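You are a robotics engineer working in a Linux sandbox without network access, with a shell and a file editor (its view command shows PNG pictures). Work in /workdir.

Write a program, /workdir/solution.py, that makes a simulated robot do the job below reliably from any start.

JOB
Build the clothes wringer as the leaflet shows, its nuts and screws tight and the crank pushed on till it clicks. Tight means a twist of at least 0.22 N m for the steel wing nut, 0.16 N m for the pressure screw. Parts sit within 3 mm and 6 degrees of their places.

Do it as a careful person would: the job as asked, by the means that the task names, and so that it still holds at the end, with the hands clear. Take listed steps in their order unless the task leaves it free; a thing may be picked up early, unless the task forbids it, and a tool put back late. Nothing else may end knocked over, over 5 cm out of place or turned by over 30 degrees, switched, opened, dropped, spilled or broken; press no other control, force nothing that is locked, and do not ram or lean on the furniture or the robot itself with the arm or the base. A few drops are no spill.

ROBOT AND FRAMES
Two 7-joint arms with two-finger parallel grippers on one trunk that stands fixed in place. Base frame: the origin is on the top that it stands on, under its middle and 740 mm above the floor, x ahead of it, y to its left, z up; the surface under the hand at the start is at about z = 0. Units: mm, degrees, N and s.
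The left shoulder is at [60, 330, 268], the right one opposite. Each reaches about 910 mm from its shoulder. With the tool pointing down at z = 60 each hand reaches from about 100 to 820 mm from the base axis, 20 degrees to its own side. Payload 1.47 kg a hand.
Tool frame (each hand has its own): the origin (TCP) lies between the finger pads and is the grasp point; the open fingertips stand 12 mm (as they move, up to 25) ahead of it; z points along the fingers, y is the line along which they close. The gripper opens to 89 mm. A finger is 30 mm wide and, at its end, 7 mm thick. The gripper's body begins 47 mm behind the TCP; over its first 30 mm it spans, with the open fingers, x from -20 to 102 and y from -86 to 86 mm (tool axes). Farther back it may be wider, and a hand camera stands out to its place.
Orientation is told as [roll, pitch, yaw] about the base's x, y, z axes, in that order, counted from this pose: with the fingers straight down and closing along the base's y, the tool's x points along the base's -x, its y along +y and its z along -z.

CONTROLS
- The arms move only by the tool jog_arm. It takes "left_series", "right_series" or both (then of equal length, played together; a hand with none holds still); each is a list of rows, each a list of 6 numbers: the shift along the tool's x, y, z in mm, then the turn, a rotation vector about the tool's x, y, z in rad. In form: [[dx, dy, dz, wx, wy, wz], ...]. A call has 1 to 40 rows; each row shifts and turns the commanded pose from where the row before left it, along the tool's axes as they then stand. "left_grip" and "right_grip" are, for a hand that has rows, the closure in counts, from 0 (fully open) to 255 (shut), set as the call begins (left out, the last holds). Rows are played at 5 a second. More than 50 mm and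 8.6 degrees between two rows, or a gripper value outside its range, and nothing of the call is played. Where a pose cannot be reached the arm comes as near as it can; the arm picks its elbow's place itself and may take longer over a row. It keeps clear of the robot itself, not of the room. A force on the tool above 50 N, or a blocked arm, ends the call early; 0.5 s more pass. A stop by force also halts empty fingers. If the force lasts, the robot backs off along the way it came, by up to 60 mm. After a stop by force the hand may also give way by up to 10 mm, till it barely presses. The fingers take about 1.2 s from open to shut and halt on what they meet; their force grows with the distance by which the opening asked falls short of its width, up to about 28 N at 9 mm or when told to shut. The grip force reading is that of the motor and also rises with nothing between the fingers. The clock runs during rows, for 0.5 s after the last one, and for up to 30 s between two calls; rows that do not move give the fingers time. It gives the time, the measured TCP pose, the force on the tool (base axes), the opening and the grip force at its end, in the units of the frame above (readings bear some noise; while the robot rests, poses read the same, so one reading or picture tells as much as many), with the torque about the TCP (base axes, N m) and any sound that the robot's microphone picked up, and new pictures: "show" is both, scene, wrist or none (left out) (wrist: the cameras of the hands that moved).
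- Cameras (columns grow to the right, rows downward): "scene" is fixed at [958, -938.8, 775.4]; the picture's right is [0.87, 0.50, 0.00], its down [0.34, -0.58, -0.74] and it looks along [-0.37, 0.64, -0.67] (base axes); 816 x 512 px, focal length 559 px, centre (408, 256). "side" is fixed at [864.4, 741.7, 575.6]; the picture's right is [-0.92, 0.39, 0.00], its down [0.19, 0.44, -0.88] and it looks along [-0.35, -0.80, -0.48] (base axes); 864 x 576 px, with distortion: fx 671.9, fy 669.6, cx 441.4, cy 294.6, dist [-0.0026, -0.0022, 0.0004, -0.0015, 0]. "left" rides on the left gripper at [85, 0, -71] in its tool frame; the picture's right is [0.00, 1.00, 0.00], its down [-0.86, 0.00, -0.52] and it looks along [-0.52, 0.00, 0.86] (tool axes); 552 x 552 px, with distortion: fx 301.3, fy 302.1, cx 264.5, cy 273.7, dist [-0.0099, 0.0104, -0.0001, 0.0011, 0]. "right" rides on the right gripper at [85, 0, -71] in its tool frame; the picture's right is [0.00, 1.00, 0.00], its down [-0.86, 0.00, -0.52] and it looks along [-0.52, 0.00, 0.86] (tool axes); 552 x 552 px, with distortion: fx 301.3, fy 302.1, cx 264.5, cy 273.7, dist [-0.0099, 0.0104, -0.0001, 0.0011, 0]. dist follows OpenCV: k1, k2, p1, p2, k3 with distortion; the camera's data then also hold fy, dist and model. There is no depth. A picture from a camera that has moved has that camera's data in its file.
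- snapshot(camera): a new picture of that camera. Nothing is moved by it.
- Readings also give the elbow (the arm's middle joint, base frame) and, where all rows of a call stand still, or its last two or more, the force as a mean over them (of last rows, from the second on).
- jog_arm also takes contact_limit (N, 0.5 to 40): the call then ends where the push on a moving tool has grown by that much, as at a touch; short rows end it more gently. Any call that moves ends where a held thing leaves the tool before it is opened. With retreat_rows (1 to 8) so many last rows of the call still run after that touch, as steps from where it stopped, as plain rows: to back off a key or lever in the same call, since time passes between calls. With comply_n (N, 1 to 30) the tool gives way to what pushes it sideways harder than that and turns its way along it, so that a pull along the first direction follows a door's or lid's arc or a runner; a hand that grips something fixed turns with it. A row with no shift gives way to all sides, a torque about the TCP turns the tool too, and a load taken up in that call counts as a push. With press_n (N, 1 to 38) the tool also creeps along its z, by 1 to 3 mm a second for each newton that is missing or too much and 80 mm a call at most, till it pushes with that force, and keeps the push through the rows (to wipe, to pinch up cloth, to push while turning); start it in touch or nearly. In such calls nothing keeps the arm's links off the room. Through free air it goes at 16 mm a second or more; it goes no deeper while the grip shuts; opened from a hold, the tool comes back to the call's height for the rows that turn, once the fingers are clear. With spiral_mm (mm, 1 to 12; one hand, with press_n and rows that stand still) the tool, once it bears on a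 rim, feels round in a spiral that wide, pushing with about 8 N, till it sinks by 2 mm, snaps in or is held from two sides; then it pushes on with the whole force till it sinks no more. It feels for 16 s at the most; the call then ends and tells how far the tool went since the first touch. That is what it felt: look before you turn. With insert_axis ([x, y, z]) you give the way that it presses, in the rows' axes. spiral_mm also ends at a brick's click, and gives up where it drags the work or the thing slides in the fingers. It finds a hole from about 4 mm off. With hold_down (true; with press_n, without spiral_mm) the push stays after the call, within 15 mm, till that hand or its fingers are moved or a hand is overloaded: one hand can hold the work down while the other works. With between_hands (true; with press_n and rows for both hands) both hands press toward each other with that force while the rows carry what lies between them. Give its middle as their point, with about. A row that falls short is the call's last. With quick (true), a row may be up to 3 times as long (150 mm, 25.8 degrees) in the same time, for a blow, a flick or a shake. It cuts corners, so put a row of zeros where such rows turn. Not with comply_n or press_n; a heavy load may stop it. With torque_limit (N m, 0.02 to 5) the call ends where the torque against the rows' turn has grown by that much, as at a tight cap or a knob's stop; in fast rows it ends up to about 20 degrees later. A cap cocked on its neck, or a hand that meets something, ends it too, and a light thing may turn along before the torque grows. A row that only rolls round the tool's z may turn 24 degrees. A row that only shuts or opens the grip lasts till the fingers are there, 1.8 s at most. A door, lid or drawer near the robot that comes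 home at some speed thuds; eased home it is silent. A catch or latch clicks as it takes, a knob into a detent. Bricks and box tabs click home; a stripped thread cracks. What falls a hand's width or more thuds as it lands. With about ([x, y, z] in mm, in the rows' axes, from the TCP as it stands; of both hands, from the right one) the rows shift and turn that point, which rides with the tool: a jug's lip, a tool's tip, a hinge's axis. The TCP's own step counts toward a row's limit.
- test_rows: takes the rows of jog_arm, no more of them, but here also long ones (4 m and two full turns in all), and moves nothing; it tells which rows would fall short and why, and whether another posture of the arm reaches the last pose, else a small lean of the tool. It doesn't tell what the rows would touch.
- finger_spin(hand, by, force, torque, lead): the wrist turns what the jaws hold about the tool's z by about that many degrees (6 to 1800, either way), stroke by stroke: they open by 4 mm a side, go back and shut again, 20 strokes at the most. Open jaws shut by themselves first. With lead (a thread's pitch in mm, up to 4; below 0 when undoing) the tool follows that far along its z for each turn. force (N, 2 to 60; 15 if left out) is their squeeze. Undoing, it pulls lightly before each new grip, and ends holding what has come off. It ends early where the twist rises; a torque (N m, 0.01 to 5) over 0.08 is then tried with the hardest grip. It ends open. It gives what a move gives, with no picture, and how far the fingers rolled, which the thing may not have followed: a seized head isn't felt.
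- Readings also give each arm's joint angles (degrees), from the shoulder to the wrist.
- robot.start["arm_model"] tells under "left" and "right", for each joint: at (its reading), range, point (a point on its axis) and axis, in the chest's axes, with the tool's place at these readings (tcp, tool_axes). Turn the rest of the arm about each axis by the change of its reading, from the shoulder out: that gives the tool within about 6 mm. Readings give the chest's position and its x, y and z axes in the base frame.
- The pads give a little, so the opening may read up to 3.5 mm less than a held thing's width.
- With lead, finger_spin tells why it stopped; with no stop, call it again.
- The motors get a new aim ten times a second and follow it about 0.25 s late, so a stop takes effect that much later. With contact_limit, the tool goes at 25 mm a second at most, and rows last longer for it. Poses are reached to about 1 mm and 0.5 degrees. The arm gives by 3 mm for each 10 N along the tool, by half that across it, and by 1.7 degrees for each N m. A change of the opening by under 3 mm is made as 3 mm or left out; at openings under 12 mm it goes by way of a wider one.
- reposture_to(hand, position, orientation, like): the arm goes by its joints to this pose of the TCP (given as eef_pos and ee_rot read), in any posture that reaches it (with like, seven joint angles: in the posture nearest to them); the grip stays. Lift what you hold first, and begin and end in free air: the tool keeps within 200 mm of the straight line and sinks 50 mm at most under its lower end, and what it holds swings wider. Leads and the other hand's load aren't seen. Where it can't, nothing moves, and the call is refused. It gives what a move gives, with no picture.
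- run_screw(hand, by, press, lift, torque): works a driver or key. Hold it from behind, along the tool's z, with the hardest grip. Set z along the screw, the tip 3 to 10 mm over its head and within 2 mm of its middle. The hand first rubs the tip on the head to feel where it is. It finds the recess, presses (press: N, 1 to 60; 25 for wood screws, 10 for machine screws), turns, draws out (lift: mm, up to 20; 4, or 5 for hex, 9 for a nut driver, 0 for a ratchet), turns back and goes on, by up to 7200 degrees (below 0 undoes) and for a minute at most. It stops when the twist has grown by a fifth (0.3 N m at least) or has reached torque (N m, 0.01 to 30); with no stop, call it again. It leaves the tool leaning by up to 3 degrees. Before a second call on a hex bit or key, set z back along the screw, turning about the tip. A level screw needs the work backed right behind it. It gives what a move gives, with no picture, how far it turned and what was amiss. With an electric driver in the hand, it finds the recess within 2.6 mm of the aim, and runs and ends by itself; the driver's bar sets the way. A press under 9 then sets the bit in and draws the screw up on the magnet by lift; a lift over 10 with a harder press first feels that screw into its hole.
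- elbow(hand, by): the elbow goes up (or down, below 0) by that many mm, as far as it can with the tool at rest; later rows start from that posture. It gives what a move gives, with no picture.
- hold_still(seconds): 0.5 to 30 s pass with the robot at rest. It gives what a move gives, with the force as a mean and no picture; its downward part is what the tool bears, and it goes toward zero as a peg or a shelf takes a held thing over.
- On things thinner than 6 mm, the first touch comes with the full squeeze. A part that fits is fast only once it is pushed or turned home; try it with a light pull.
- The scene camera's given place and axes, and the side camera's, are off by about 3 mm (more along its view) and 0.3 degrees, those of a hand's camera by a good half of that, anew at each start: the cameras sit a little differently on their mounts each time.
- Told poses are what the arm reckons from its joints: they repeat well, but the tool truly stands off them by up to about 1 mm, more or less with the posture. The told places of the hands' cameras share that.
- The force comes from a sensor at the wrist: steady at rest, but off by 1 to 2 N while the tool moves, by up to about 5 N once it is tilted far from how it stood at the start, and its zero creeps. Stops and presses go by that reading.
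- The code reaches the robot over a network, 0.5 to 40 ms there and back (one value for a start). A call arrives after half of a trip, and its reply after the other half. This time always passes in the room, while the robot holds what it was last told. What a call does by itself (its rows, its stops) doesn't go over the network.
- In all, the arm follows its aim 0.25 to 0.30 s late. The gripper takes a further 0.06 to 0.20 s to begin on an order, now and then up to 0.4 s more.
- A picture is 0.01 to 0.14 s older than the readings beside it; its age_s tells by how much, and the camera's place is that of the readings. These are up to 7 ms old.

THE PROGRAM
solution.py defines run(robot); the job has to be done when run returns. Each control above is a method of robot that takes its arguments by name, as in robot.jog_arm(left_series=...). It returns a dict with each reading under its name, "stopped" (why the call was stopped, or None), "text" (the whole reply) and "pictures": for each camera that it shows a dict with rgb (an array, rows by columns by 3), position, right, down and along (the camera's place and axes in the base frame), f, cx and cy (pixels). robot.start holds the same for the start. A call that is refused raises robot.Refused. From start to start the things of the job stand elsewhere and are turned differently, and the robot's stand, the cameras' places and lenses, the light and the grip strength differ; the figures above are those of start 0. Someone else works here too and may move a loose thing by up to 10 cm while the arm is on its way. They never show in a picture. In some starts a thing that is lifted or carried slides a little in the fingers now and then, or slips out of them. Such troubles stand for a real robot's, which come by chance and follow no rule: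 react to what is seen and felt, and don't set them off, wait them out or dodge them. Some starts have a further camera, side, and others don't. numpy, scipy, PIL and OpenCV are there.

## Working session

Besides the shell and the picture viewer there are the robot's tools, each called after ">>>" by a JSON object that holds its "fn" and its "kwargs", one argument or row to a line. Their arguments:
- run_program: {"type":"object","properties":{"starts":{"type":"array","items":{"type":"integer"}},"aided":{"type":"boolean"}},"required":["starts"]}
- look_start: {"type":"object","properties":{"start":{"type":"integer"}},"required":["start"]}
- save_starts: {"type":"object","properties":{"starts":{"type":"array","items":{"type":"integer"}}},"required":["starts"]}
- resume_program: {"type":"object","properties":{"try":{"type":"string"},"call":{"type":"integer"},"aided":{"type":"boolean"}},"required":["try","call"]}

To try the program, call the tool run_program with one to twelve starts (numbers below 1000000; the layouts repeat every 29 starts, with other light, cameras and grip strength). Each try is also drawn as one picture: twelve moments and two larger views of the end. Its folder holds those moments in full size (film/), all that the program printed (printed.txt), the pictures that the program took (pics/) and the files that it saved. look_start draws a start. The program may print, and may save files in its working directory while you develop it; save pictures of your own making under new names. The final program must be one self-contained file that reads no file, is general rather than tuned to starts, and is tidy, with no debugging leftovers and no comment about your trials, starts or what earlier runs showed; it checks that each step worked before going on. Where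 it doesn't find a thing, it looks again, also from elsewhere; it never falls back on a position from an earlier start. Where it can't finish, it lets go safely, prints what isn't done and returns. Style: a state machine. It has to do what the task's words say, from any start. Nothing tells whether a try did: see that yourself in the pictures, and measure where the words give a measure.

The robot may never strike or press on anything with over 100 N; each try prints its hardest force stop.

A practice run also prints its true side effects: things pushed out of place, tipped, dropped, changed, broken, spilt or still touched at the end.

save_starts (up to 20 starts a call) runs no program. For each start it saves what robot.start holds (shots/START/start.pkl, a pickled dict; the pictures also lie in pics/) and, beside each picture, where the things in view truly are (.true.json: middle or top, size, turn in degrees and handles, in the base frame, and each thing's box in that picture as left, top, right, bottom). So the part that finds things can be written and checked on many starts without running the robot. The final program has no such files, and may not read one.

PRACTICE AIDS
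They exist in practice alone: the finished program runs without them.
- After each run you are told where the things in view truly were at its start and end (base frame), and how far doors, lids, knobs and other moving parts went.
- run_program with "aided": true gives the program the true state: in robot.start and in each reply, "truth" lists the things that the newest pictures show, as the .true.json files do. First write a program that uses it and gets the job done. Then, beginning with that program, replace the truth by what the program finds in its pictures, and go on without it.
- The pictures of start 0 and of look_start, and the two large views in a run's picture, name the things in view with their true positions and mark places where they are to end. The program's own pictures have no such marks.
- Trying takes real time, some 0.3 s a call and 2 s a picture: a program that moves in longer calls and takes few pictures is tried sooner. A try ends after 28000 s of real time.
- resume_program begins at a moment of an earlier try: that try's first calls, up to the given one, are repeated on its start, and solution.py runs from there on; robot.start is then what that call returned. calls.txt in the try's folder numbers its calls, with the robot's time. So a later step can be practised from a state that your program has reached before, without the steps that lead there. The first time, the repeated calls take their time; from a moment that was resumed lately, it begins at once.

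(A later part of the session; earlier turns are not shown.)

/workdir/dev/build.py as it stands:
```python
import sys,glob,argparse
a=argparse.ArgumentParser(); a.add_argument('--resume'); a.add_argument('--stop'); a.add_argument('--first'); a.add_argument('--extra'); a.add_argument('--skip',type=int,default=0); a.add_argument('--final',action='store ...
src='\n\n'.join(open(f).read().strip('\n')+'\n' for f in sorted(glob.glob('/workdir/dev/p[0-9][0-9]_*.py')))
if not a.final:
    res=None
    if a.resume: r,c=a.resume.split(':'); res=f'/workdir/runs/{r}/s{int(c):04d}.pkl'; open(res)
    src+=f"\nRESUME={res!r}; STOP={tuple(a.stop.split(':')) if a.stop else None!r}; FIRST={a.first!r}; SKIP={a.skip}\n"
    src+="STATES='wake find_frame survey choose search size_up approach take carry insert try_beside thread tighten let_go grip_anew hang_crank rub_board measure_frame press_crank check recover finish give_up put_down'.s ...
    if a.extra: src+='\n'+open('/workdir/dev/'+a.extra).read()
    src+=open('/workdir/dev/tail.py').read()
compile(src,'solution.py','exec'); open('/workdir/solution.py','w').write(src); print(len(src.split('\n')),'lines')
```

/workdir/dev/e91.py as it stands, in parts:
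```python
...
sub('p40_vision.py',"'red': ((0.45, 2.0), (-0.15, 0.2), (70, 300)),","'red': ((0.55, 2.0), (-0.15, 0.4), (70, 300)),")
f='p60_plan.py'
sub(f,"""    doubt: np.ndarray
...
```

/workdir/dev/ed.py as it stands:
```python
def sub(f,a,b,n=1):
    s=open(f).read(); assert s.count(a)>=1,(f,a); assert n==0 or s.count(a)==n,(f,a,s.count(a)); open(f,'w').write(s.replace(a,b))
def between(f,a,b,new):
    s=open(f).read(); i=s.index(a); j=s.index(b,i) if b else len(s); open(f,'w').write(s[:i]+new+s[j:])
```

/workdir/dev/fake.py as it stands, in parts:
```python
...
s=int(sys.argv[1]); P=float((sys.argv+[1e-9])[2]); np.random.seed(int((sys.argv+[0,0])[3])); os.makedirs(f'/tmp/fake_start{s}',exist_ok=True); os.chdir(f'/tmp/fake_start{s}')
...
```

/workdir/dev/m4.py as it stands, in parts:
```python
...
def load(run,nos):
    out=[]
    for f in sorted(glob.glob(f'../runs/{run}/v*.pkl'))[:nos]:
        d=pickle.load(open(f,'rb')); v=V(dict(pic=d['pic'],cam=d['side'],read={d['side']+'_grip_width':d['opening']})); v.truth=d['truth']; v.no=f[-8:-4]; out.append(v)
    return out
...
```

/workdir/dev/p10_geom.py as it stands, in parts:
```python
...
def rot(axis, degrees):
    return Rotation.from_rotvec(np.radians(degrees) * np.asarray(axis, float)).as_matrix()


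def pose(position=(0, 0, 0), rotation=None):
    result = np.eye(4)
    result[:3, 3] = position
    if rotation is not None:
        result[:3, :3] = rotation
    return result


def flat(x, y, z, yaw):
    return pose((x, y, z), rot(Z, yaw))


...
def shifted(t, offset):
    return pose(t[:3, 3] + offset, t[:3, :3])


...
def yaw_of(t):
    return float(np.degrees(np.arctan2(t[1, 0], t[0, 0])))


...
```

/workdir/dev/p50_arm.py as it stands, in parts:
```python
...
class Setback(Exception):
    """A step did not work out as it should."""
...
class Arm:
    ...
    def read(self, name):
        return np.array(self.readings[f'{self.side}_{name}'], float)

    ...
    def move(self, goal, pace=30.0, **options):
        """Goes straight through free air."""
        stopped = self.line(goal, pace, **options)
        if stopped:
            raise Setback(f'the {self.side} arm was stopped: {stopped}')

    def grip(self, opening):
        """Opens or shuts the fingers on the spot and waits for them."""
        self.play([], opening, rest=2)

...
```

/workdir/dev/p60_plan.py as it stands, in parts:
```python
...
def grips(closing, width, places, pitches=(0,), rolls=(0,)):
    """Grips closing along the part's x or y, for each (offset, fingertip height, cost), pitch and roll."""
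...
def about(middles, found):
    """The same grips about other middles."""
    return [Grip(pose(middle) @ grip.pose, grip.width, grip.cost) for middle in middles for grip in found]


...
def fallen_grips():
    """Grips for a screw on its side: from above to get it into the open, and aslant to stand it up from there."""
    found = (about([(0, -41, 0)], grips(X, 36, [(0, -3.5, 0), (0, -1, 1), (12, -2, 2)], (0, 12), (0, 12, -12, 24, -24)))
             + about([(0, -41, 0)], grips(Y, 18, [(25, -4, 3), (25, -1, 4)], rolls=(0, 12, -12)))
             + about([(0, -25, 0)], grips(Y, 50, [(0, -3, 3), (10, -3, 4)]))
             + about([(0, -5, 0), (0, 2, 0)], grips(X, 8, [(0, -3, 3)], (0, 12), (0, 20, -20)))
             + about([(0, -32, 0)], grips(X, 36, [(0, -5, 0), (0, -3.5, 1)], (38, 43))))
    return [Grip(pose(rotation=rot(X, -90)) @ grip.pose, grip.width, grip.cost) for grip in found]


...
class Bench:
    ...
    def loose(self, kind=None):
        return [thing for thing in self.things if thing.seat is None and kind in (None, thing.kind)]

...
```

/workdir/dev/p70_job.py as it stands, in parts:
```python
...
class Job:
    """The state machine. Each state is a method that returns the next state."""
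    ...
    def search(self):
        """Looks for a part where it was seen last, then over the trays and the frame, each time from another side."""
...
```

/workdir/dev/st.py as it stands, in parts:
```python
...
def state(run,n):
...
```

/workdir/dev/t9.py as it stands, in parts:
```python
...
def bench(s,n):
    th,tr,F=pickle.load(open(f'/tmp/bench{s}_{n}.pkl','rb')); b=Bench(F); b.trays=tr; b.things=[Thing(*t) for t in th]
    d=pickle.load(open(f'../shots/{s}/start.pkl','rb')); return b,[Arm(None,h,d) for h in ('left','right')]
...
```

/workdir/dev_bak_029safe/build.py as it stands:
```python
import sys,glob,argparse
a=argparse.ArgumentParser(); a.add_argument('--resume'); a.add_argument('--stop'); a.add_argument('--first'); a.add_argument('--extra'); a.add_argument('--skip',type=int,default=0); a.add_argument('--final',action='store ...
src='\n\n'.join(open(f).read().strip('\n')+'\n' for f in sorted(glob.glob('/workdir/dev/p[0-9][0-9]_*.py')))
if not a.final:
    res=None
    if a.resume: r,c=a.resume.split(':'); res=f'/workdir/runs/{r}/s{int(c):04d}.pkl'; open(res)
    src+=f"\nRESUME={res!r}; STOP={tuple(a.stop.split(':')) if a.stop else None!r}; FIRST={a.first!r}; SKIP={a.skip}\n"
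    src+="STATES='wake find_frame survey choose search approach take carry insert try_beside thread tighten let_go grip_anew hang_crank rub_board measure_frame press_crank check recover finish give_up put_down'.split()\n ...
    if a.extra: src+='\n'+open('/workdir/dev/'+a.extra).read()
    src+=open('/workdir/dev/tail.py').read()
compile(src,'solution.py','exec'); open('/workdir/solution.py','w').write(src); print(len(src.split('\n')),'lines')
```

```bash
cd /workdir; ls -d runs/02[5-9]* | tr '\n' ' '; echo; cat dev/tail.py; for r in 028_start146 028_start157; do grep -n "pressure screw" runs/$r/log.txt | head -3; done; grep -n "pressure screw" runs/026_start144/log.txt | head -24
```

```text
runs/025_start2 runs/025_start37 runs/025_start4 runs/025_start44 runs/025_start6 runs/025_start8 runs/026_start116 runs/026_start119 runs/026_start120 runs/026_start121 runs/026_start123 runs/026_start125 runs/026_start127 runs/026_start130 runs/026_start132 runs/026_start133 runs/026_start138 runs/026_start144 runs/027_start10 runs/027_start11 runs/027_start6 runs/027_start7 runs/027_start8 runs/027_start9 runs/028_start146 runs/028_start147 runs/028_start151 runs/028_start153 runs/028_start155 runs/028_start157 runs/028_start158 runs/028_start160 runs/028_start163 runs/028_start164 runs/028_start165 runs/028_start166 


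# ======== dev hooks
import pickle, os, glob, time, traceback
np.set_printoptions(precision=2, suppress=True, linewidth=170)
DEV = dict(calls=0, shots=[], n=0, last=None)
class _Robot:
    def __init__(s, r): s._r = r; s.start = r.start; s.Refused = r.Refused
    def __getattr__(s, k):
        f = getattr(s._r, k)
        def g(**a):
            DEV['calls'] += 1
            rep = f(**a)
            if k != 'snapshot':
                extra = [l for l in rep['text'].split('\n') if not l.startswith(('t:', 'left_', 'right_', 'chest', 'left joints', 'right joints')) and l.strip()]
                if any('leant' in e for e in extra): print('   joints', rep['left_joint angles'], rep['right_joint angles'])
                if k == 'elbow': print('   elbow', a, '->', rep[a['hand'] + '_elbow'])
                if extra or (rep['stopped'] and 'asked' not in rep['stopped']): print('   #%d' % DEV['calls'], k, (rep['stopped'] or '').replace("the force on the tool changed by as much as was asked; the commanded pose now lies on the row's line, as far along as the tool got", 'CONTACT'), [e[:200] for e in extra if rep['stopped'] is None or rep['stopped'] not in e])
                DEV['t'] = rep['t']; DEV['rep'] = rep
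                if rep['t'] > globals().get('T_MAX', 1e9): raise SystemError('dev time cap')
            if rep.get('truth'): DEV['truth'] = rep['truth']; DEV['truth_no'] = DEV['calls']
            return rep
        return g
_look = Arm.look
def _lk(s):
    pic = s.robot.snapshot(camera=s.side)['pictures'][s.side]
    v = View(pic, s.opening, s.mount, s.shift); v.no = DEV['calls']; v.side = s.side; v.file = os.path.abspath('v%04d.pkl' % v.no)
    pickle.dump(dict(pic=pic, opening=s.opening, mount=s.mount, shift=s.shift, side=s.side, state=DEV.get('state'), truth=DEV.get('truth') if DEV.get('truth_no') == v.no else None), open('v%04d.pkl' % v.no, 'wb'))
    return v
Arm.look = _lk
def _name(shape): return next((k for k, v in SHAPES.items() if v is shape), '?')
_refine = refine
def refine(views, shape, where, prior, doubt, others=(), *a, **k):
    out = _refine(views, shape, where, prior, doubt, others, *a, **k)
    if not DEV.get('quiet'):
        v = views[-1]
        DEV.setdefault('fits', []).append(dict(no=v.no, kind=_name(shape), where=out, prior=prior, doubt=doubt, others=[(_name(a), b) for a, b in others], state=DEV.get('state')))
        print('    fit v%d %s d' % (v.no, _name(shape)), untwist(inverse(prior) @ out) * [1, 1, 1, 57.3, 57.3, 57.3], 'like %.2f' % (likeness(v, shape, out, others) or -1))
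    return out
def _quiet(f):
    def g(*a, **k):
        q = DEV.get('quiet'); DEV['quiet'] = True
        try: return f(*a, **k)
        finally: DEV['quiet'] = q
    return g
_ti = Bench.take_in
def _take_in(s, sightings):
    before = list(s.things); _ti(s, sightings)
    print('    took in', [(t.kind, round(l, 2), t.pose[:3, 3].round().tolist()) for l, t in sightings if t in s.things and t not in before], 'missing', s.missing())
Bench.take_in = _take_in
_insp = Job.inspect
def _inspect(s, seat):
    w, l = _insp(s, seat); print('    INSPECT', s.step.name, 'like %.2f' % l, untwist(inverse(seat) @ w) * [1, 1, 1, 57.3, 57.3, 57.3]); return w, l
Job.inspect = _inspect
_vs = Vice.shift
def _vshift(s, shifts):
    _vs(s, shifts); print('    vice', np.round(shifts, 1).tolist(), s.forces.round(1).tolist(), [apply(a.pose, (-15.5, 0, fingertip(a.opening))).round(1).tolist() for a in s.arms])
Vice.shift = _vshift
Bench.sightings = _quiet(Bench.sightings); Bench.review = _quiet(Bench.review)
_travel = Arm.travel
def _tr(s, goal, *a, **k):
    _travel(s, goal, *a, **k); DEV.setdefault('elbow', []).append((DEV['calls'], s.side, s.read('elbow'))); DEV.setdefault('lag', []).append((DEV['calls'], s.side, untwist(inverse(goal) @ s.pose) * [1, 1, 1, 57.3, 57.3, 57.3], bool(s.load)))
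Arm.travel = _tr
_play = Way.play
def _wp(s, poses, opening=None, rest=2, **limit):
    out = _play(s, poses, opening, rest, **limit)
    print('     %s t%.0f h %.1f/%.1f' % ('STOP' if out else '    ', DEV.get('t', 0), s.height, s.told), 'off', s.offset.round(1), 'want', s.wanted.round(1), 'F', s.force.round(1), 'T', s.torque, ('spin %.0f w %.1f' % (s.spin, s.arm.opening)) if s.spin else '')
    return out
Way.play = _wp
_NM = {'drip pan': 'pan', 'brass bearing': 'bearing', 'saddle block': 'saddle', 'coil spring': 'spring', 'pressure bar': 'bar', 'top beam': 'beam', 'steel wing nut': 'nut', 'pressure screw': 'screw', 'feed board': 'board', 'wringer frame': 'frame'}
def _truth(job):
    if DEV.get('truth') and job.thing:
        c = [t for t in DEV['truth'] if _NM.get(t['name'], t['name']) == job.thing.kind]
        if c:
            t = min(c, key=lambda t: np.linalg.norm(np.array(t['centre']) - job.thing.pose[:3, 3]))
            f = [t for t in DEV['truth'] if t['name'] == 'wringer frame']
            print('    TRUTH', job.thing.kind, 'in frame', apply(inverse(job.bench.frame), t['centre']).round(1), 'yaw', t.get('yaw'), 'tilt', t.get('tilt'), 'minus mine', (t['centre'] - job.thing.pose[:3, 3]).round(1), 'frame err', f and (f[0]['centre'] - job.bench.frame[:3, 3])[:2].round(1), round(yaw_of(job.bench.frame), 1))
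def _dump(job):
    def enc(v):
        if isinstance(v, (Plan, Way)): return (type(v).__name__, v.arm.side, {k: x for k, x in vars(v).items() if k != 'arm'})
        return v
    d = dict(job={k: enc(v) for k, v in vars(job).items() if k not in ('robot', 'arms', 'left', 'right', 'todo')}, todo=[s.name for s in job.todo],
             arms={a.side: dict(aim=a.aim, mount=a.mount, shift=a.shift, load=a.load and (_name(a.load[0]), a.load[1]), told_opening=a.told_opening) for a in job.arms},
             readings={k: v for k, v in job.left.readings.items() if k not in ('pictures', 'truth')}, calls=DEV['calls'])
    return d
class _U(pickle.Unpickler):
    def find_class(s, m, n): return globals()[n] if n in ('Bench', 'Thing', 'Grip', 'Plan', 'Step') else super().find_class(m, n)
def _plain(o):
    if isinstance(o, View): return {'__view': getattr(o, 'file', None)}
    if type(o).__name__ in ('Bench', 'Thing', 'Grip', 'Step', 'Hunt'):
        if id(o) not in _plain.m: _plain.m[id(o)] = {'__cls': type(o).__name__}; _plain.m[id(o)].update({k: _plain(v) for k, v in vars(o).items()})
        return _plain.m[id(o)]
    if isinstance(o, dict): return {k: _plain(v) for k, v in o.items()}
    if isinstance(o, (list, tuple)): return type(o)(_plain(v) for v in o)
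    return o
def _view(f):
    d = pickle.load(open(f, 'rb')); v = View(d['pic'], d['opening'], d['mount'], d['shift']); v.file = f; v.no = int(f[-8:-4]); return v
def _unplain(o):
    if isinstance(o, dict) and '__view' in o: return _view(os.path.join(os.path.dirname(RESUME), os.path.basename(o['__view'])) if not os.path.exists(o['__view']) else o['__view'])
    if isinstance(o, dict) and '__cls' in o:
        if id(o) not in _unplain.m:
            x = object.__new__(globals()[o['__cls']]); _unplain.m[id(o)] = x
            vars(x).update({k: _unplain(v) for k, v in o.items() if k != '__cls'})
        return _unplain.m[id(o)]
    if isinstance(o, dict): return {k: _unplain(v) for k, v in o.items()}
    if isinstance(o, (list, tuple)): return type(o)(_unplain(v) for v in o)
    return o
def _wrap(name):
    f = getattr(Job, name)
    def g(s):
        DEV['state'] = (name, s.todo[0].name if s.todo else None)
        _plain.m = {}
        pickle.dump(dict(_plain(_dump(s)), state=name), open('s%04d.pkl' % DEV['calls'], 'wb'))
        pickle.dump(DEV.get('fits', []), open('fits.pkl', 'wb'))
        print('[%d t=%.0f r=%.0f] %s: %s' % (DEV['calls'], DEV.get('t', 0), time.time() - DEV['t0'], name, DEV['state'][1]),
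              (s.plan.arm.side, s.plan.grip.pose[:3, 3], round(s.plan.grip.cost, 1), s.plan.opening, s.plan.release, s.step.lasting, round(tilt_of(s.plan.goal))) if name == 'approach' else (s.arm.opening, s.arm.wrench) if name == 'carry' else '')
        if STOP and (name, DEV['state'][1]) == STOP: return None
        out = f(s)
        if name in ('check', 'approach'): _truth(s)
        return out
    g.__name__ = name
    setattr(Job, name, g)
for _n in STATES: _wrap(_n) if hasattr(Job, _n) else None
def run(robot):
    import contextlib
    with open('log.txt', 'w', buffering=1) as log, contextlib.redirect_stdout(log): _run(robot)
    print(open('log.txt').read().strip().split('\n')[-1])
def _run(robot):
    DEV['t0'] = time.time()
    r = _Robot(robot); first = None
    if RESUME:
        _unplain.m = {}; raw = pickle.load(open(RESUME, 'rb')); d = _unplain(raw)
        r.start = {**d['readings'], **robot.start}; DEV['calls'] = d['calls']
    job = Job(r)
    if RESUME:
        for k, v in d['job'].items():
            if isinstance(v, tuple) and v and isinstance(v[0], str) and v[0] in ('Plan', 'Way'):
                o = object.__new__(globals()[v[0]]); vars(o).update(v[2], arm=getattr(job, v[1])); v = o
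            setattr(job, k, v)
        job.todo = [s for s in STEPS if s.name in d['todo']]
        if job.step and job.step.lasting and job.todo and job.step.name == job.todo[0].name: job.step = job.todo[0]
        if job.way: job.way.step = job.step
        for a in job.arms:
            vars(a).update(d['arms'][a.side]); a.load = a.load and (SHAPES[a.load[0]], a.load[1])
        Job.wake = lambda s: getattr(s, FIRST or d['state'])
    try:
        if 'EXTRA' in globals(): EXTRA(job)
        job.run()
    except Exception:
        traceback.print_exc(file=__import__('sys').stdout)
    pickle.dump(DEV.get('fits', []), open('fits.pkl', 'wb'))
    pickle.dump(DEV.get('lag', []), open('lag.pkl', 'wb')); pickle.dump(DEV.get('elbow', []), open('elbow.pkl', 'wb'))
    print('END', DEV.get('state'), 'calls', DEV['calls'], 't', DEV.get('t'), 'real', round(time.time() - DEV['t0']))
499:[432 t=917 r=6444] choose: right pressure screw 
500:[432 t=917 r=6445] approach: right pressure screw ('right', array([ 0. ,  0. , 60.7]), 0.0, 21.4, 0.0, True, 0)
507:[436 t=923 r=6476] take: right pressure screw 
496:[431 t=914 r=6529] choose: right pressure screw 
497:[431 t=914 r=6529] approach: right pressure screw ('right', array([ 0. ,  0. , 60.7]), 0.0, 21.4, 0.0, True, 0)
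505:[436 t=923 r=6570] take: right pressure screw 
512:[435 t=901 r=4596] choose: right pressure screw 
513:[435 t=901 r=4596] approach: right pressure screw ('right', array([ 0. ,  0. , 60.7]), 0.0, 21.4, 0.0, True, 0)
520:[439 t=909 r=4628] take: right pressure screw 
521:[442 t=915 r=4654] carry: right pressure screw (8.0, array([-0.3 , -0.3 ,  0.2 ,  0.05, -0.04,  0.  ]))
531:[449 t=925 r=4697] insert: right pressure screw 
542:[458 t=938 r=4801] thread: right pressure screw 
548:[463 t=950 r=4893] tighten: right pressure screw 
578:[502 t=1062 r=5576] let_go: right pressure screw 
579:[504 t=1066 r=5590] check: right pressure screw 
582:    INSPECT right pressure screw like 1.12 [-0.07 -0.92 -1.89 -0.47 -2.1   1.27]
583:[506 t=1068 r=5598] choose: left pressure screw 
584:[506 t=1068 r=5598] approach: left pressure screw ('right', array([ 0. ,  0. , 60.7]), 0.0, 21.4, 0.0, True, 0)
591:[510 t=1073 r=5618] take: left pressure screw 
592:[513 t=1079 r=5637] carry: left pressure screw (8.0, array([ 0.  , -0.1 ,  0.7 ,  0.01,  0.02, -0.01]))
595:[514 t=1081 r=5642] recover: left pressure screw 
596:[516 t=1083 r=5649] search: left pressure screw 
599:[518 t=1087 r=5660] choose: left pressure screw 
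600:[518 t=1087 r=5660] approach: left pressure screw ('right', array([ 0. ,  0. , 60.7]), 0.0, 21.4, 0.0, True, 0)
607:[522 t=1092 r=5678] recover: left pressure screw 
608:[525 t=1096 r=5690] search: left pressure screw 
610:[527 t=1098 r=5698] choose: left pressure screw 
611:[527 t=1098 r=5698] search: left pressure screw 
613:[529 t=1101 r=5708] choose: left pressure screw 
614:[529 t=1101 r=5708] search: left pressure screw 
```

```bash
cd /workdir/dev; cat st.py; python - <<'E'
import pickle
d=pickle.load(open('/workdir/runs/026_start144/s0516.pkl','rb'))
print(d['state'], list(d['job'])); print(list(d['job']['bench'])); print([ (k) for k in d['job']['bench']['things'][0]])
from st import *
import re
run='026_start144'; n0=int(re.search(r'\[(\d+) t=\d+ r=\d+\] choose',open(f'/workdir/runs/{run}/log.txt').read())[1])
print([(t.pose[:3,3].round(2).tolist(),round(yaw_of(t.pose),1)) for t in state(run,n0).bench.loose('screw')])
E
sed -n 512,520p /workdir/runs/026_start144/calls.txt | cut -c1-150; cat p65_way.py
```

```text
from lib import *
def _unplain(o,m):
    if isinstance(o, dict) and '__view' in o: return view(m['run'],int(o['__view'][-8:-4])) if os.path.exists(f"/workdir/runs/{m['run']}/v{o['__view'][-8:-4]}.pkl") else None
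    if isinstance(o, dict) and '__cls' in o:
        if id(o) not in m:
            x = object.__new__(globals()[o['__cls']]); m[id(o)] = x
            vars(x).update({k: _unplain(v,m) for k, v in o.items() if k != '__cls'})
        return m[id(o)]
    if isinstance(o, dict): return {k: _unplain(v,m) for k, v in o.items()}
    if isinstance(o, (list, tuple)): return type(o)(_unplain(v,m) for v in o)
    return o
def state(run,n):
    raw=pickle.load(open(f'/workdir/runs/{run}/s{n:04d}.pkl','rb')); d=_unplain(raw,{'run':run})
    class R: start=d['readings']; Refused=KeyError
    job=Job(R)
    for k, v in d['job'].items():
        if isinstance(v, tuple) and v and isinstance(v[0], str) and v[0] in ('Plan', 'Way'):
            o = object.__new__(globals()[v[0]]); vars(o).update(v[2], arm=getattr(job, v[1])); v = o
        setattr(job, k, v)
    job.todo = [s for s in STEPS if s.name in d['todo']]
    for a in job.arms:
        vars(a).update(d['arms'][a.side]); a.load = a.load and (SHAPES[a.load[0]], a.load[1])
    return job
search ['bench', 'surveyed', 'frame_known', 'step', 'thing', 'plan', 'site', 'way', 'last_seen', 'ways_out', 'setbacks', 'searches', 'carries', 'placed', 'clicked', 'righted']
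['__cls', 'frame', 'things', 'trays', 'doubted', 'failed']
['__cls', 'kind', 'pose', 'seat', 'views']
[([621.74, -269.28, 4.0], 92.3), ([625.19, -329.7, 4.0], 91.4)]
512 1077.5 s jog_arm
513 1079.3 s jog_arm
514 1080.7 s jog_arm
515 1081.9 s jog_arm
516 1083.2 s jog_arm
517 1086.6 s jog_arm
518 1086.6 s snapshot
519 1089.2 s jog_arm
520 1089.2 s snapshot
# ---------------------------------------------------------------- putting a part in by feel

class Hunt:
    """Narrows down where an opening lies from the places at which a part has caught on its rim."""

    def __init__(self, step, scale):
        self.play, self.ends = np.array(step.play), SIDES if step.long else (0,)
        self.guesses = np.random.default_rng(0).standard_t(4, size=(900, 3)) * (1.2, 1.1, 0.8 * step.long) * scale
        self.weights, self.hints, self.tries = np.ones(len(self.guesses)), 1.0, 0

    def passes(self, offsets, end):
        x, y, swing = np.moveaxis(self.guesses[:, None] - offsets, -1, 0)
        return 1 / (1 + ((x / self.play[0]) ** 2 + ((y + end * swing) / self.play[1]) ** 2) ** 3)

    def caught(self, offset, lever, slope):
        """Takes in a touch at this offset, felt `lever` mm along the part.

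        A bevel pushes toward the opening; a slope that friction alone can explain tells nothing.
        """
        for end in self.ends:
            passing = self.passes(offset[None], end)[:, 0]
            self.weights *= 0.3 + passing if end * lever < -70 else 1.05 - passing
        x, y, swing = (self.guesses - offset).T
        toward = unit(np.c_[x, y + swing * np.clip(lever / POST, -1, 1)]) @ unit(slope)
        steepness = max(np.linalg.norm(slope) - 0.2, 0)
        self.hints = np.clip(self.hints * (1 + 0.75 * np.tanh(4 * steepness * toward)), 0.2, 2.5)
        self.tries += 1

    def best(self):
        tries = self.guesses[:300]
        passing = np.prod([self.passes(tries, end) for end in self.ends], 0)
        return tries[np.argmax((self.weights * self.hints) @ passing)]


class Way:
    """The line along which a held part goes to its goal.

    An offset from the line is two shifts and a swing, the latter in mm at the posts. The part is to keep
    to the `wanted` offset; as the joints lag a little, another one has to be `asked` for.
    """

    GIVE = np.array([0.25, 0.25, 4.5])
    NOISE = np.array([0.7, 0.7, 0.06])

    def __init__(self, arm, step, frame, goal, doubt):
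        self.arm, self.step = arm, step
        self.line, self.hold = frame @ goal @ step.axes(goal), arm.load[1] @ step.axes(goal)
        self.wanted, self.asked, self.spin = np.zeros(3), np.zeros(3), 0.0
        self.free, self.hunt, self.lowest, self.centred = arm.wrench, Hunt(step, doubt), np.inf, not step.sway
        self.feel()

    def tool(self, height):
        x, y, swing = self.asked
        return self.line @ flat(x, y, height, np.degrees(swing / POST) - self.spin) @ inverse(self.hold)

    def part(self, tool):
        return inverse(self.line) @ tool @ self.hold

    @property
    def told(self):
        return self.part(self.arm.aim)[2, 3]

    def feel(self):
        """Takes the part's height and offset, and the load on it, from the latest readings."""
        where = self.part(self.arm.pose)
        self.height, self.lowest = where[2, 3], min(self.lowest, where[2, 3])
        self.offset = np.r_[where[:2, 3], np.radians(yaw_of(where)) * POST * self.step.long]
        self.force, self.torque = (self.arm.wrench - self.free).reshape(2, 3) @ self.line[:3, :3]
        self.aside = np.r_[self.force[:2], self.torque[2] * self.step.long]

    def trim(self):
        """Gives way to guides that push the part aside, and elsewhere makes up for the lag."""
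        give = self.GIVE * np.sign(self.aside) * np.maximum(np.abs(self.aside) - self.NOISE, 0)
        self.wanted = np.where(give == 0, self.wanted, (self.wanted + self.offset + give) / 2)
        self.asked = self.asked + np.clip(np.where(give == 0, self.wanted - self.offset, give), -1.5, 1.5)

    def play(self, poses, opening=None, rest=2, **limit):
        """Tells whether the limit was met."""
        stopped = self.arm.play(poses, opening, rest, **limit)
        if stopped and 'asked' not in stopped:
            raise Setback(stopped)
        self.feel()
        return bool(stopped)

    def go(self, *heights, **limit):
        return self.play([self.tool(height) for height in heights], **limit)

    def line_up(self, height):
        for above in (2.4, 1.2, 0):
            self.go(height + above)
            self.trim()

    def near_rim(self, height):
        return any(-3.5 < height - rim < 5 for rim in (*self.step.rims, 0))

    def stretch(self, floor):
        """The next heights on the way down, close together about a rim, and the force that is to stop them."""
        heights, slow = [self.told], self.near_rim(self.told)
        while heights[-1] > floor and self.near_rim(heights[-1]) == slow:
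            heights.append(max(floor, heights[-1] - (1.0 if slow or self.near_rim(heights[-1] - 3.5) else 4.5)))
        return heights[1:], 3 if slow else 6

    def bears(self):
        """Pushes on a little at a time; tells whether the part stays where it is or only rubs in its guides."""
        start = self.lowest
        stops = start < self.step.lands or any(abs(start - rim) < 3.5 for rim in self.step.rims)
        for push in np.arange(1, 5 if stops else 8) * 1.1:
            self.go(min(start - push, self.told))
            if self.height < start - 1:
                return False
            rubbing = 0.8 * np.linalg.norm(self.aside * (1, 1, 1000 / POST))
            if self.force[2] > np.clip(rubbing, 2.5 if stops else 7, 7):
                break
            self.trim()
        return True

    def centre(self):
        """Sways the part toward both ends, and keeps it off a guide that it meets there."""
        middle, height = self.wanted[0], self.told
        for side in SIDES:
            self.asked[0] = middle + side * self.step.sway
            self.go(height)
            if side * self.force[0] < -self.NOISE[0]:
                middle = self.offset[0] - side * self.step.play[0]
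        self.wanted[0], self.asked[0], self.centred = middle, middle, True
        self.go(height)

    def descend(self, floor):
        """Goes down till the part bears on something or has come to the floor; tells whether it bears."""
        self.lowest = self.height
        while self.told > floor + 0.1:
            heights, limit = self.stretch(floor)
            touched = self.go(*heights, contact_limit=limit) or self.force[2] > 1.5
            if self.height < floor + 1:
                break
            if touched and self.bears():
                return True
            if not self.centred and self.height < self.step.rims[0] - 6:
                self.centre()
            self.trim()
        return False

    def step_aside(self):
        """Lifts the part off what it has caught on, and chooses the next place to try."""
        sunk = self.height + 0.7 - self.step.rims[0]
        if self.step.twist and not self.hunt.tries and 1 < abs(sunk) < 7:
            # A part that sits higher or lower than it seemed to is off along the camera's line of sight.
            sight = (inverse(self.hold) @ CAMERA)[:3, 3] - Z * SHAPES[self.step.kind].high[2] / 2
            self.hunt.guesses[::2, :2] += sunk * sight[:2] / sight[2]
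        lever = inverse(self.hold)[0, 3] - 1000 * self.torque[1] / max(self.force[2], 1)
        self.hunt.caught(self.offset, lever, self.force[:2] / max(self.force[2], 3))
        self.go(self.height + 2, self.height + 4.5)
        best = self.hunt.best()
        self.wanted, self.asked = best, self.asked + best - self.wanted

    def turn(self, by, height, pace, opening=None, **options):
        """Goes to a height and turns the part clockwise about its axis; tells whether a limit was met."""
        poses, count = [self.arm.aim] * (opening is not None) + [self.tool(height)], int(np.ceil(abs(by) / pace))
        for _ in range(count):
            self.spin += by / count
            poses.append(self.tool(height))
        try:
            return self.play(poses, opening, **options)
        finally:
            self.spin -= wrap(yaw_of(self.part(self.arm.aim)) + self.spin)

    def holds_fast(self):
        """Tries with a light pull whether a thread has taken."""
        height = self.height
        self.go(height + 1.6, height + 3.2)
        fast = self.force[2] < -1.3 or self.height < height + 1
        self.go(height if fast else height + 3.2)
        return fast


class Vice:
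    """Both hands, pushing toward each other along the wringer."""

    OUTWARD = np.outer(SIDES, X)
    GIVE = np.array([0.45, 0.2, 0.2])

    def __init__(self, arms, frame):
        self.arms, self.axes, self.clicked = arms, frame[:3, :3], False
        self.free = self.forces = np.zeros((2, 3))
        self.shift(0 * self.OUTWARD)
        self.free = self.forces

    @property
    def push(self):
        return self.forces[0, 0]

    def shift(self, shifts):
        """Shifts both hands at once, in the frame's axes; then feels and listens."""
        rows = {f'{arm.side}_series': [[*(self.axes @ shift @ arm.aim[:3, :3]).tolist(), 0, 0, 0]] + [[0] * 6] * 2
                for arm, shift in zip(self.arms, shifts)}
        reply = self.arms[0].call('jog_arm', **rows)
        for arm, shift in zip(self.arms, shifts):
            arm.aim = arm.pose if reply['stopped'] else shifted(arm.aim, self.axes @ shift)
        self.forces = np.array([arm.wrench[:3] @ self.axes for arm in self.arms]) - self.free
        self.clicked |= bool(re.search('heard:.*(snap|click)', reply['text']))

    def add(self, force):
        """Changes the push by about so much, and keeps it straight."""
        excess = self.forces - self.OUTWARD * np.clip(self.push + force, 0, 47)
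        self.shift(np.clip(excess * self.GIVE, -4, 4))
```

```bash
cd /workdir/dev; cat > x6.py <<'E'
T_MAX = 2600
DROPS = [0, 1, 2]
RNG = np.random.default_rng(1)
def EXTRA(job):
    job.bench.sockets = [flat(621.74, -269.28, 4, 92.3), flat(625.19, -329.7, 4, 91.4)]
_carry = Job.carry
def _ca(s):
    if not s.step.lasting or not DROPS: return _carry(s)
    arm = s.arm
    print('RECOVERED', s.step.kind, 'setbacks', s.setbacks)
    s.setbacks, s.searches, s.last_seen, s.bench.doubted, s.bench.failed = 0, 0, None, [], []
    DROPS.pop(0)
    off = np.r_[RNG.normal(size=2) * 7, RNG.uniform(5, 45)]
    arm.move(shifted(arm.aim, off) @ pose(rotation=rot(Y, RNG.uniform(-1, 1) * 22)), pace=15)
    print('DROP', s.step.kind, off)
    arm.grip(s.plan.grip.width + 8)
    raise Setback('dropped')
Job.carry = _ca
E
python - <<'E'
from ed import *
sub('p60_plan.py',"""    found = (about([(0, -41, 0)], grips(X, 36, [(0, -3.5, 0), (0, -1, 1), (12, -2, 2)], (0, 12), (0, 12, -12, 24, -24)))
""","""    rolls = (0, 12, -12, 24, -24)
    found = (about([(0, -41, 0)], grips(X, 36, [(0, -3.5, 0), (0, -1, 1), (12, -2, 2)], (0, 12), rolls))
""",1)
sub('p60_plan.py',"(25, -1, 4)], rolls=(0, 12, -12)))","(25, -1, 4)], rolls=rolls[:3]))",1)
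E
python build.py --extra x4.py; timeout 500 python fake.py 1 | tail -3; python build.py --resume 026_start144:516 --extra x6.py --stop "choose:near feed board"
```

```text
2356 lines
END ('finish', None) calls 502 t 886.900000000051 real 56
2373 lines
```

>>> {"fn": "resume_program", "kwargs": {
  "try": "026_start144",
  "call": 516,
  "aided": false
}}

```text
start 144: the program ran to its end; ended at 1494 s after 259 calls; force stops 0; side effects: none; picture: runs/029_start144/film.png
truly, at the start (base frame, mm): wringer frame middle [448.0, -216.0, 104.0], turned 89.0 degrees; drip pan middle [521.0, -5.0, 14.0], turned -179.0 degrees; plain roller middle [525.0, -426.0, 24.0], turned 90.0 degrees; crank roller middle [525.0, -496.0, 24.0], turned 90.0 degrees; brass bearing middle [640.0, -565.0, 14.0], turned 90.0 degrees; saddle block middle [485.0, -565.0, 18.0], turned 90.0 degrees; coil spring middle [618.0, -217.0, 16.0], turned 93.0 degrees; feed board middle [566.0, -661.0, 22.0], turned -19.0 degrees; brass bearing middle [565.0, -565.0, 14.0], turned 90.0 degrees; saddle block middle [410.0, -565.0, 18.0], turned 90.0 degrees; coil spring middle [678.0, -214.0, 16.0], turned 93.0 degrees; feed board middle [516.0, 206.0, 20.0], turned -179.0 degrees; pressure bar middle [519.0, 64.0, 20.0], turned -179.0 degrees; top beam middle [518.0, 133.0, 22.0], turned -179.0 degrees; steel wing nut middle [683.0, -325.0, 14.0], turned 93.0 degrees; pressure screw middle [625.0, -328.0, 29.0], turned 93.0 degrees
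truly, at the end (base frame, mm): wringer frame middle [448.0, -216.0, 104.0], turned 89.0 degrees; drip pan middle [448.0, -217.0, 22.0], turned -91.0 degrees; plain roller middle [449.0, -217.0, 70.0], turned 179.0 degrees; crank roller middle [448.0, -202.0, 110.0], turned 179.0 degrees; brass bearing middle [449.0, -98.0, 66.0], turned 89.0 degrees; saddle block middle [449.0, -98.0, 136.0], turned -91.0 degrees; coil spring middle [446.0, -335.0, 150.0], turned 98.0 degrees; feed board middle [566.0, -661.0, 22.0], turned -19.0 degrees; brass bearing middle [447.0, -335.0, 66.0], turned 89.0 degrees; saddle block middle [446.0, -334.0, 136.0], turned 89.0 degrees; coil spring middle [449.0, -97.0, 150.0], turned 118.0 degrees; feed board middle [516.0, 206.0, 20.0], turned -179.0 degrees; pressure bar middle [449.0, -217.0, 168.0], turned -91.0 degrees; top beam middle [448.0, -217.0, 192.0], turned -91.0 degrees; steel wing nut middle [427.0, -334.0, 210.0], turned -83.0 degrees; pressure screw middle [628.0, -271.0, 29.0], turned 3.0 degrees
END ('finish', 'left pressure screw') calls 775 t 1494.3 real 1905
```

```bash
cd /workdir; grep -v "^     \|^    fit" runs/029_start144/log.txt | cut -c1-210 | head -150
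```

```text
[516 t=0 r=0] search: left pressure screw 
    took in [('screw', 1.09, [610.0, -354.0, 18.0])] missing []
[518 t=1087 r=16] size_up: left pressure screw 
   elbow {'hand': 'right', 'by': 15.337299512367622} -> [222.9, -356.0, 516.1]
[523 t=1096 r=52] choose: left pressure screw 
[523 t=1096 r=148] search: left pressure screw 
    took in [('screw', 0.96, [606.0, -355.0, 18.0])] missing []
[525 t=1130 r=257] size_up: left pressure screw 
[529 t=1138 r=288] choose: left pressure screw 
[529 t=1138 r=294] approach: left pressure screw ('right', array([ 0.  , 24.91, 58.04]), np.float64(3.0), 50.0, 3.0, False, 102)
[533 t=1148 r=336] take: left pressure screw 
Setback: the fingers shut to 25.2 mm on the screw
[535 t=1153 r=353] recover: left pressure screw 
[539 t=1159 r=376] search: left pressure screw 
    took in [('screw', 0.92, [612.0, -354.0, 17.0])] missing []
[541 t=1163 r=393] size_up: left pressure screw 
[545 t=1173 r=435] choose: left pressure screw 
[545 t=1173 r=442] approach: left pressure screw ('right', array([25.  , 23.96, 41.  ]), np.float64(4.0), 32.0, 1.0, False, 102)
[549 t=1187 r=495] take: left pressure screw 
[552 t=1193 r=525] carry: left pressure screw (19.2, array([-0.1 , -0.6 ,  0.9 ,  0.09, -0.05, -0.03]))
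[559 t=1202 r=580] insert: left pressure screw 
[562 t=1208 r=606] let_go: left pressure screw 
[564 t=1211 r=617] choose: left pressure screw 
[564 t=1211 r=618] approach: left pressure screw ('right', array([ 0.  , 24.78, 48.52]), 4.6, 50.0, 0.0, False, 0)
[568 t=1218 r=648] take: left pressure screw 
   #569 jog_arm stopped in row 9 (right hand): CONTACT []
   #570 jog_arm stopped in row 2 (right hand): the held thing left the tool; the commanded pose is now the measured one []
Setback: the fingers shut to 24.8 mm on the screw
[570 t=1224 r=676] recover: left pressure screw 
[574 t=1231 r=700] search: left pressure screw 
    took in [('screw', 1.03, [510.0, -584.0, 15.0])] missing []
[576 t=1234 r=713] size_up: left pressure screw 
[580 t=1242 r=745] choose: left pressure screw 
[580 t=1242 r=746] approach: left pressure screw ('right', array([ 0.  , 24.78, 48.52]), 4.6, 50.0, 0.0, False, 0)
[584 t=1252 r=782] take: left pressure screw 
[587 t=1259 r=810] carry: left pressure screw (36.0, array([-0.8 , -1.  ,  0.7 ,  0.22, -0.11,  0.04]))
[594 t=1270 r=866] insert: left pressure screw 
   #595 jog_arm stopped in row 6 (right hand): CONTACT []
[596 t=1272 r=881] try_beside: left pressure screw 
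[600 t=1277 r=902] insert: left pressure screw 
   #601 jog_arm stopped in row 5 (right hand): CONTACT []
[602 t=1280 r=915] try_beside: left pressure screw 
[607 t=1285 r=942] insert: left pressure screw 
   #608 jog_arm stopped in row 5 (right hand): CONTACT []
[609 t=1288 r=955] try_beside: left pressure screw 
[613 t=1293 r=979] insert: left pressure screw 
   #614 jog_arm stopped in row 5 (right hand): CONTACT []
[615 t=1295 r=994] try_beside: left pressure screw 
[619 t=1300 r=1017] insert: left pressure screw 
   #620 jog_arm stopped in row 5 (right hand): CONTACT []
[621 t=1303 r=1030] try_beside: left pressure screw 
[626 t=1308 r=1056] insert: left pressure screw 
   #627 jog_arm stopped in row 5 (right hand): CONTACT []
[628 t=1311 r=1069] try_beside: left pressure screw 
[632 t=1316 r=1092] insert: left pressure screw 
   #633 jog_arm stopped in row 5 (right hand): CONTACT []
[634 t=1318 r=1105] try_beside: left pressure screw 
[638 t=1323 r=1129] insert: left pressure screw 
   #639 jog_arm stopped in row 5 (right hand): CONTACT []
[640 t=1326 r=1142] try_beside: left pressure screw 
[645 t=1331 r=1165] insert: left pressure screw 
   #646 jog_arm stopped in row 5 (right hand): CONTACT []
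[647 t=1334 r=1177] try_beside: left pressure screw 
[651 t=1338 r=1198] insert: left pressure screw 
   #652 jog_arm stopped in row 5 (right hand): CONTACT []
[653 t=1341 r=1210] try_beside: left pressure screw 
[657 t=1346 r=1231] insert: left pressure screw 
   #658 jog_arm stopped in row 4 (right hand): CONTACT []
[659 t=1348 r=1241] try_beside: left pressure screw 
[664 t=1354 r=1266] insert: left pressure screw 
   #665 jog_arm stopped in row 5 (right hand): CONTACT []
[667 t=1358 r=1283] try_beside: left pressure screw 
[671 t=1362 r=1306] insert: left pressure screw 
   #672 jog_arm stopped in row 4 (right hand): CONTACT []
[673 t=1365 r=1318] try_beside: left pressure screw 
[677 t=1370 r=1339] insert: left pressure screw 
   #678 jog_arm stopped in row 5 (right hand): CONTACT []
[680 t=1374 r=1357] try_beside: left pressure screw 
Setback: the screw does not go in
[681 t=1375 r=1362] recover: left pressure screw 
[684 t=1378 r=1374] carry: left pressure screw (36.0, array([ 0.6 ,  0.  ,  0.4 , -0.11,  0.08,  0.09]))
[691 t=1386 r=1413] insert: left pressure screw 
   #692 jog_arm stopped in row 5 (right hand): CONTACT []
[693 t=1389 r=1426] try_beside: left pressure screw 
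[697 t=1394 r=1448] insert: left pressure screw 
   #698 jog_arm stopped in row 5 (right hand): CONTACT []
[699 t=1396 r=1462] try_beside: left pressure screw 
[704 t=1401 r=1483] insert: left pressure screw 
   #705 jog_arm stopped in row 5 (right hand): CONTACT []
[706 t=1404 r=1494] try_beside: left pressure screw 
[710 t=1409 r=1515] insert: left pressure screw 
   #711 jog_arm stopped in row 5 (right hand): CONTACT []
[712 t=1412 r=1533] try_beside: left pressure screw 
[716 t=1416 r=1560] insert: left pressure screw 
   #717 jog_arm stopped in row 6 (right hand): CONTACT []
[718 t=1419 r=1573] try_beside: left pressure screw 
[723 t=1424 r=1594] insert: left pressure screw 
   #724 jog_arm stopped in row 5 (right hand): CONTACT []
[725 t=1427 r=1606] try_beside: left pressure screw 
[729 t=1432 r=1627] insert: left pressure screw 
   #730 jog_arm stopped in row 5 (right hand): CONTACT []
[731 t=1435 r=1640] try_beside: left pressure screw 
[735 t=1440 r=1659] insert: left pressure screw 
   #736 jog_arm stopped in row 5 (right hand): CONTACT []
[737 t=1442 r=1671] try_beside: left pressure screw 
[742 t=1447 r=1696] insert: left pressure screw 
   #743 jog_arm stopped in row 5 (right hand): CONTACT []
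[744 t=1450 r=1709] try_beside: left pressure screw 
[748 t=1455 r=1730] insert: left pressure screw 
   #749 jog_arm stopped in row 5 (right hand): CONTACT []
[750 t=1458 r=1744] try_beside: left pressure screw 
[754 t=1462 r=1765] insert: left pressure screw 
   #755 jog_arm stopped in row 5 (right hand): CONTACT []
[756 t=1465 r=1780] try_beside: left pressure screw 
[761 t=1470 r=1804] insert: left pressure screw 
   #762 jog_arm stopped in row 5 (right hand): CONTACT []
[763 t=1473 r=1817] try_beside: left pressure screw 
[767 t=1478 r=1839] insert: left pressure screw 
   #770 jog_arm stopped in row 6 (right hand): CONTACT []
[771 t=1485 r=1873] let_go: left pressure screw 
[773 t=1488 r=1885] choose: left pressure screw 
[773 t=1488 r=1885] finish: left pressure screw 
Not done: left pressure screw, near feed board, far feed board, crank
END ('finish', 'left pressure screw') calls 775 t 1494.3 real 1905
```

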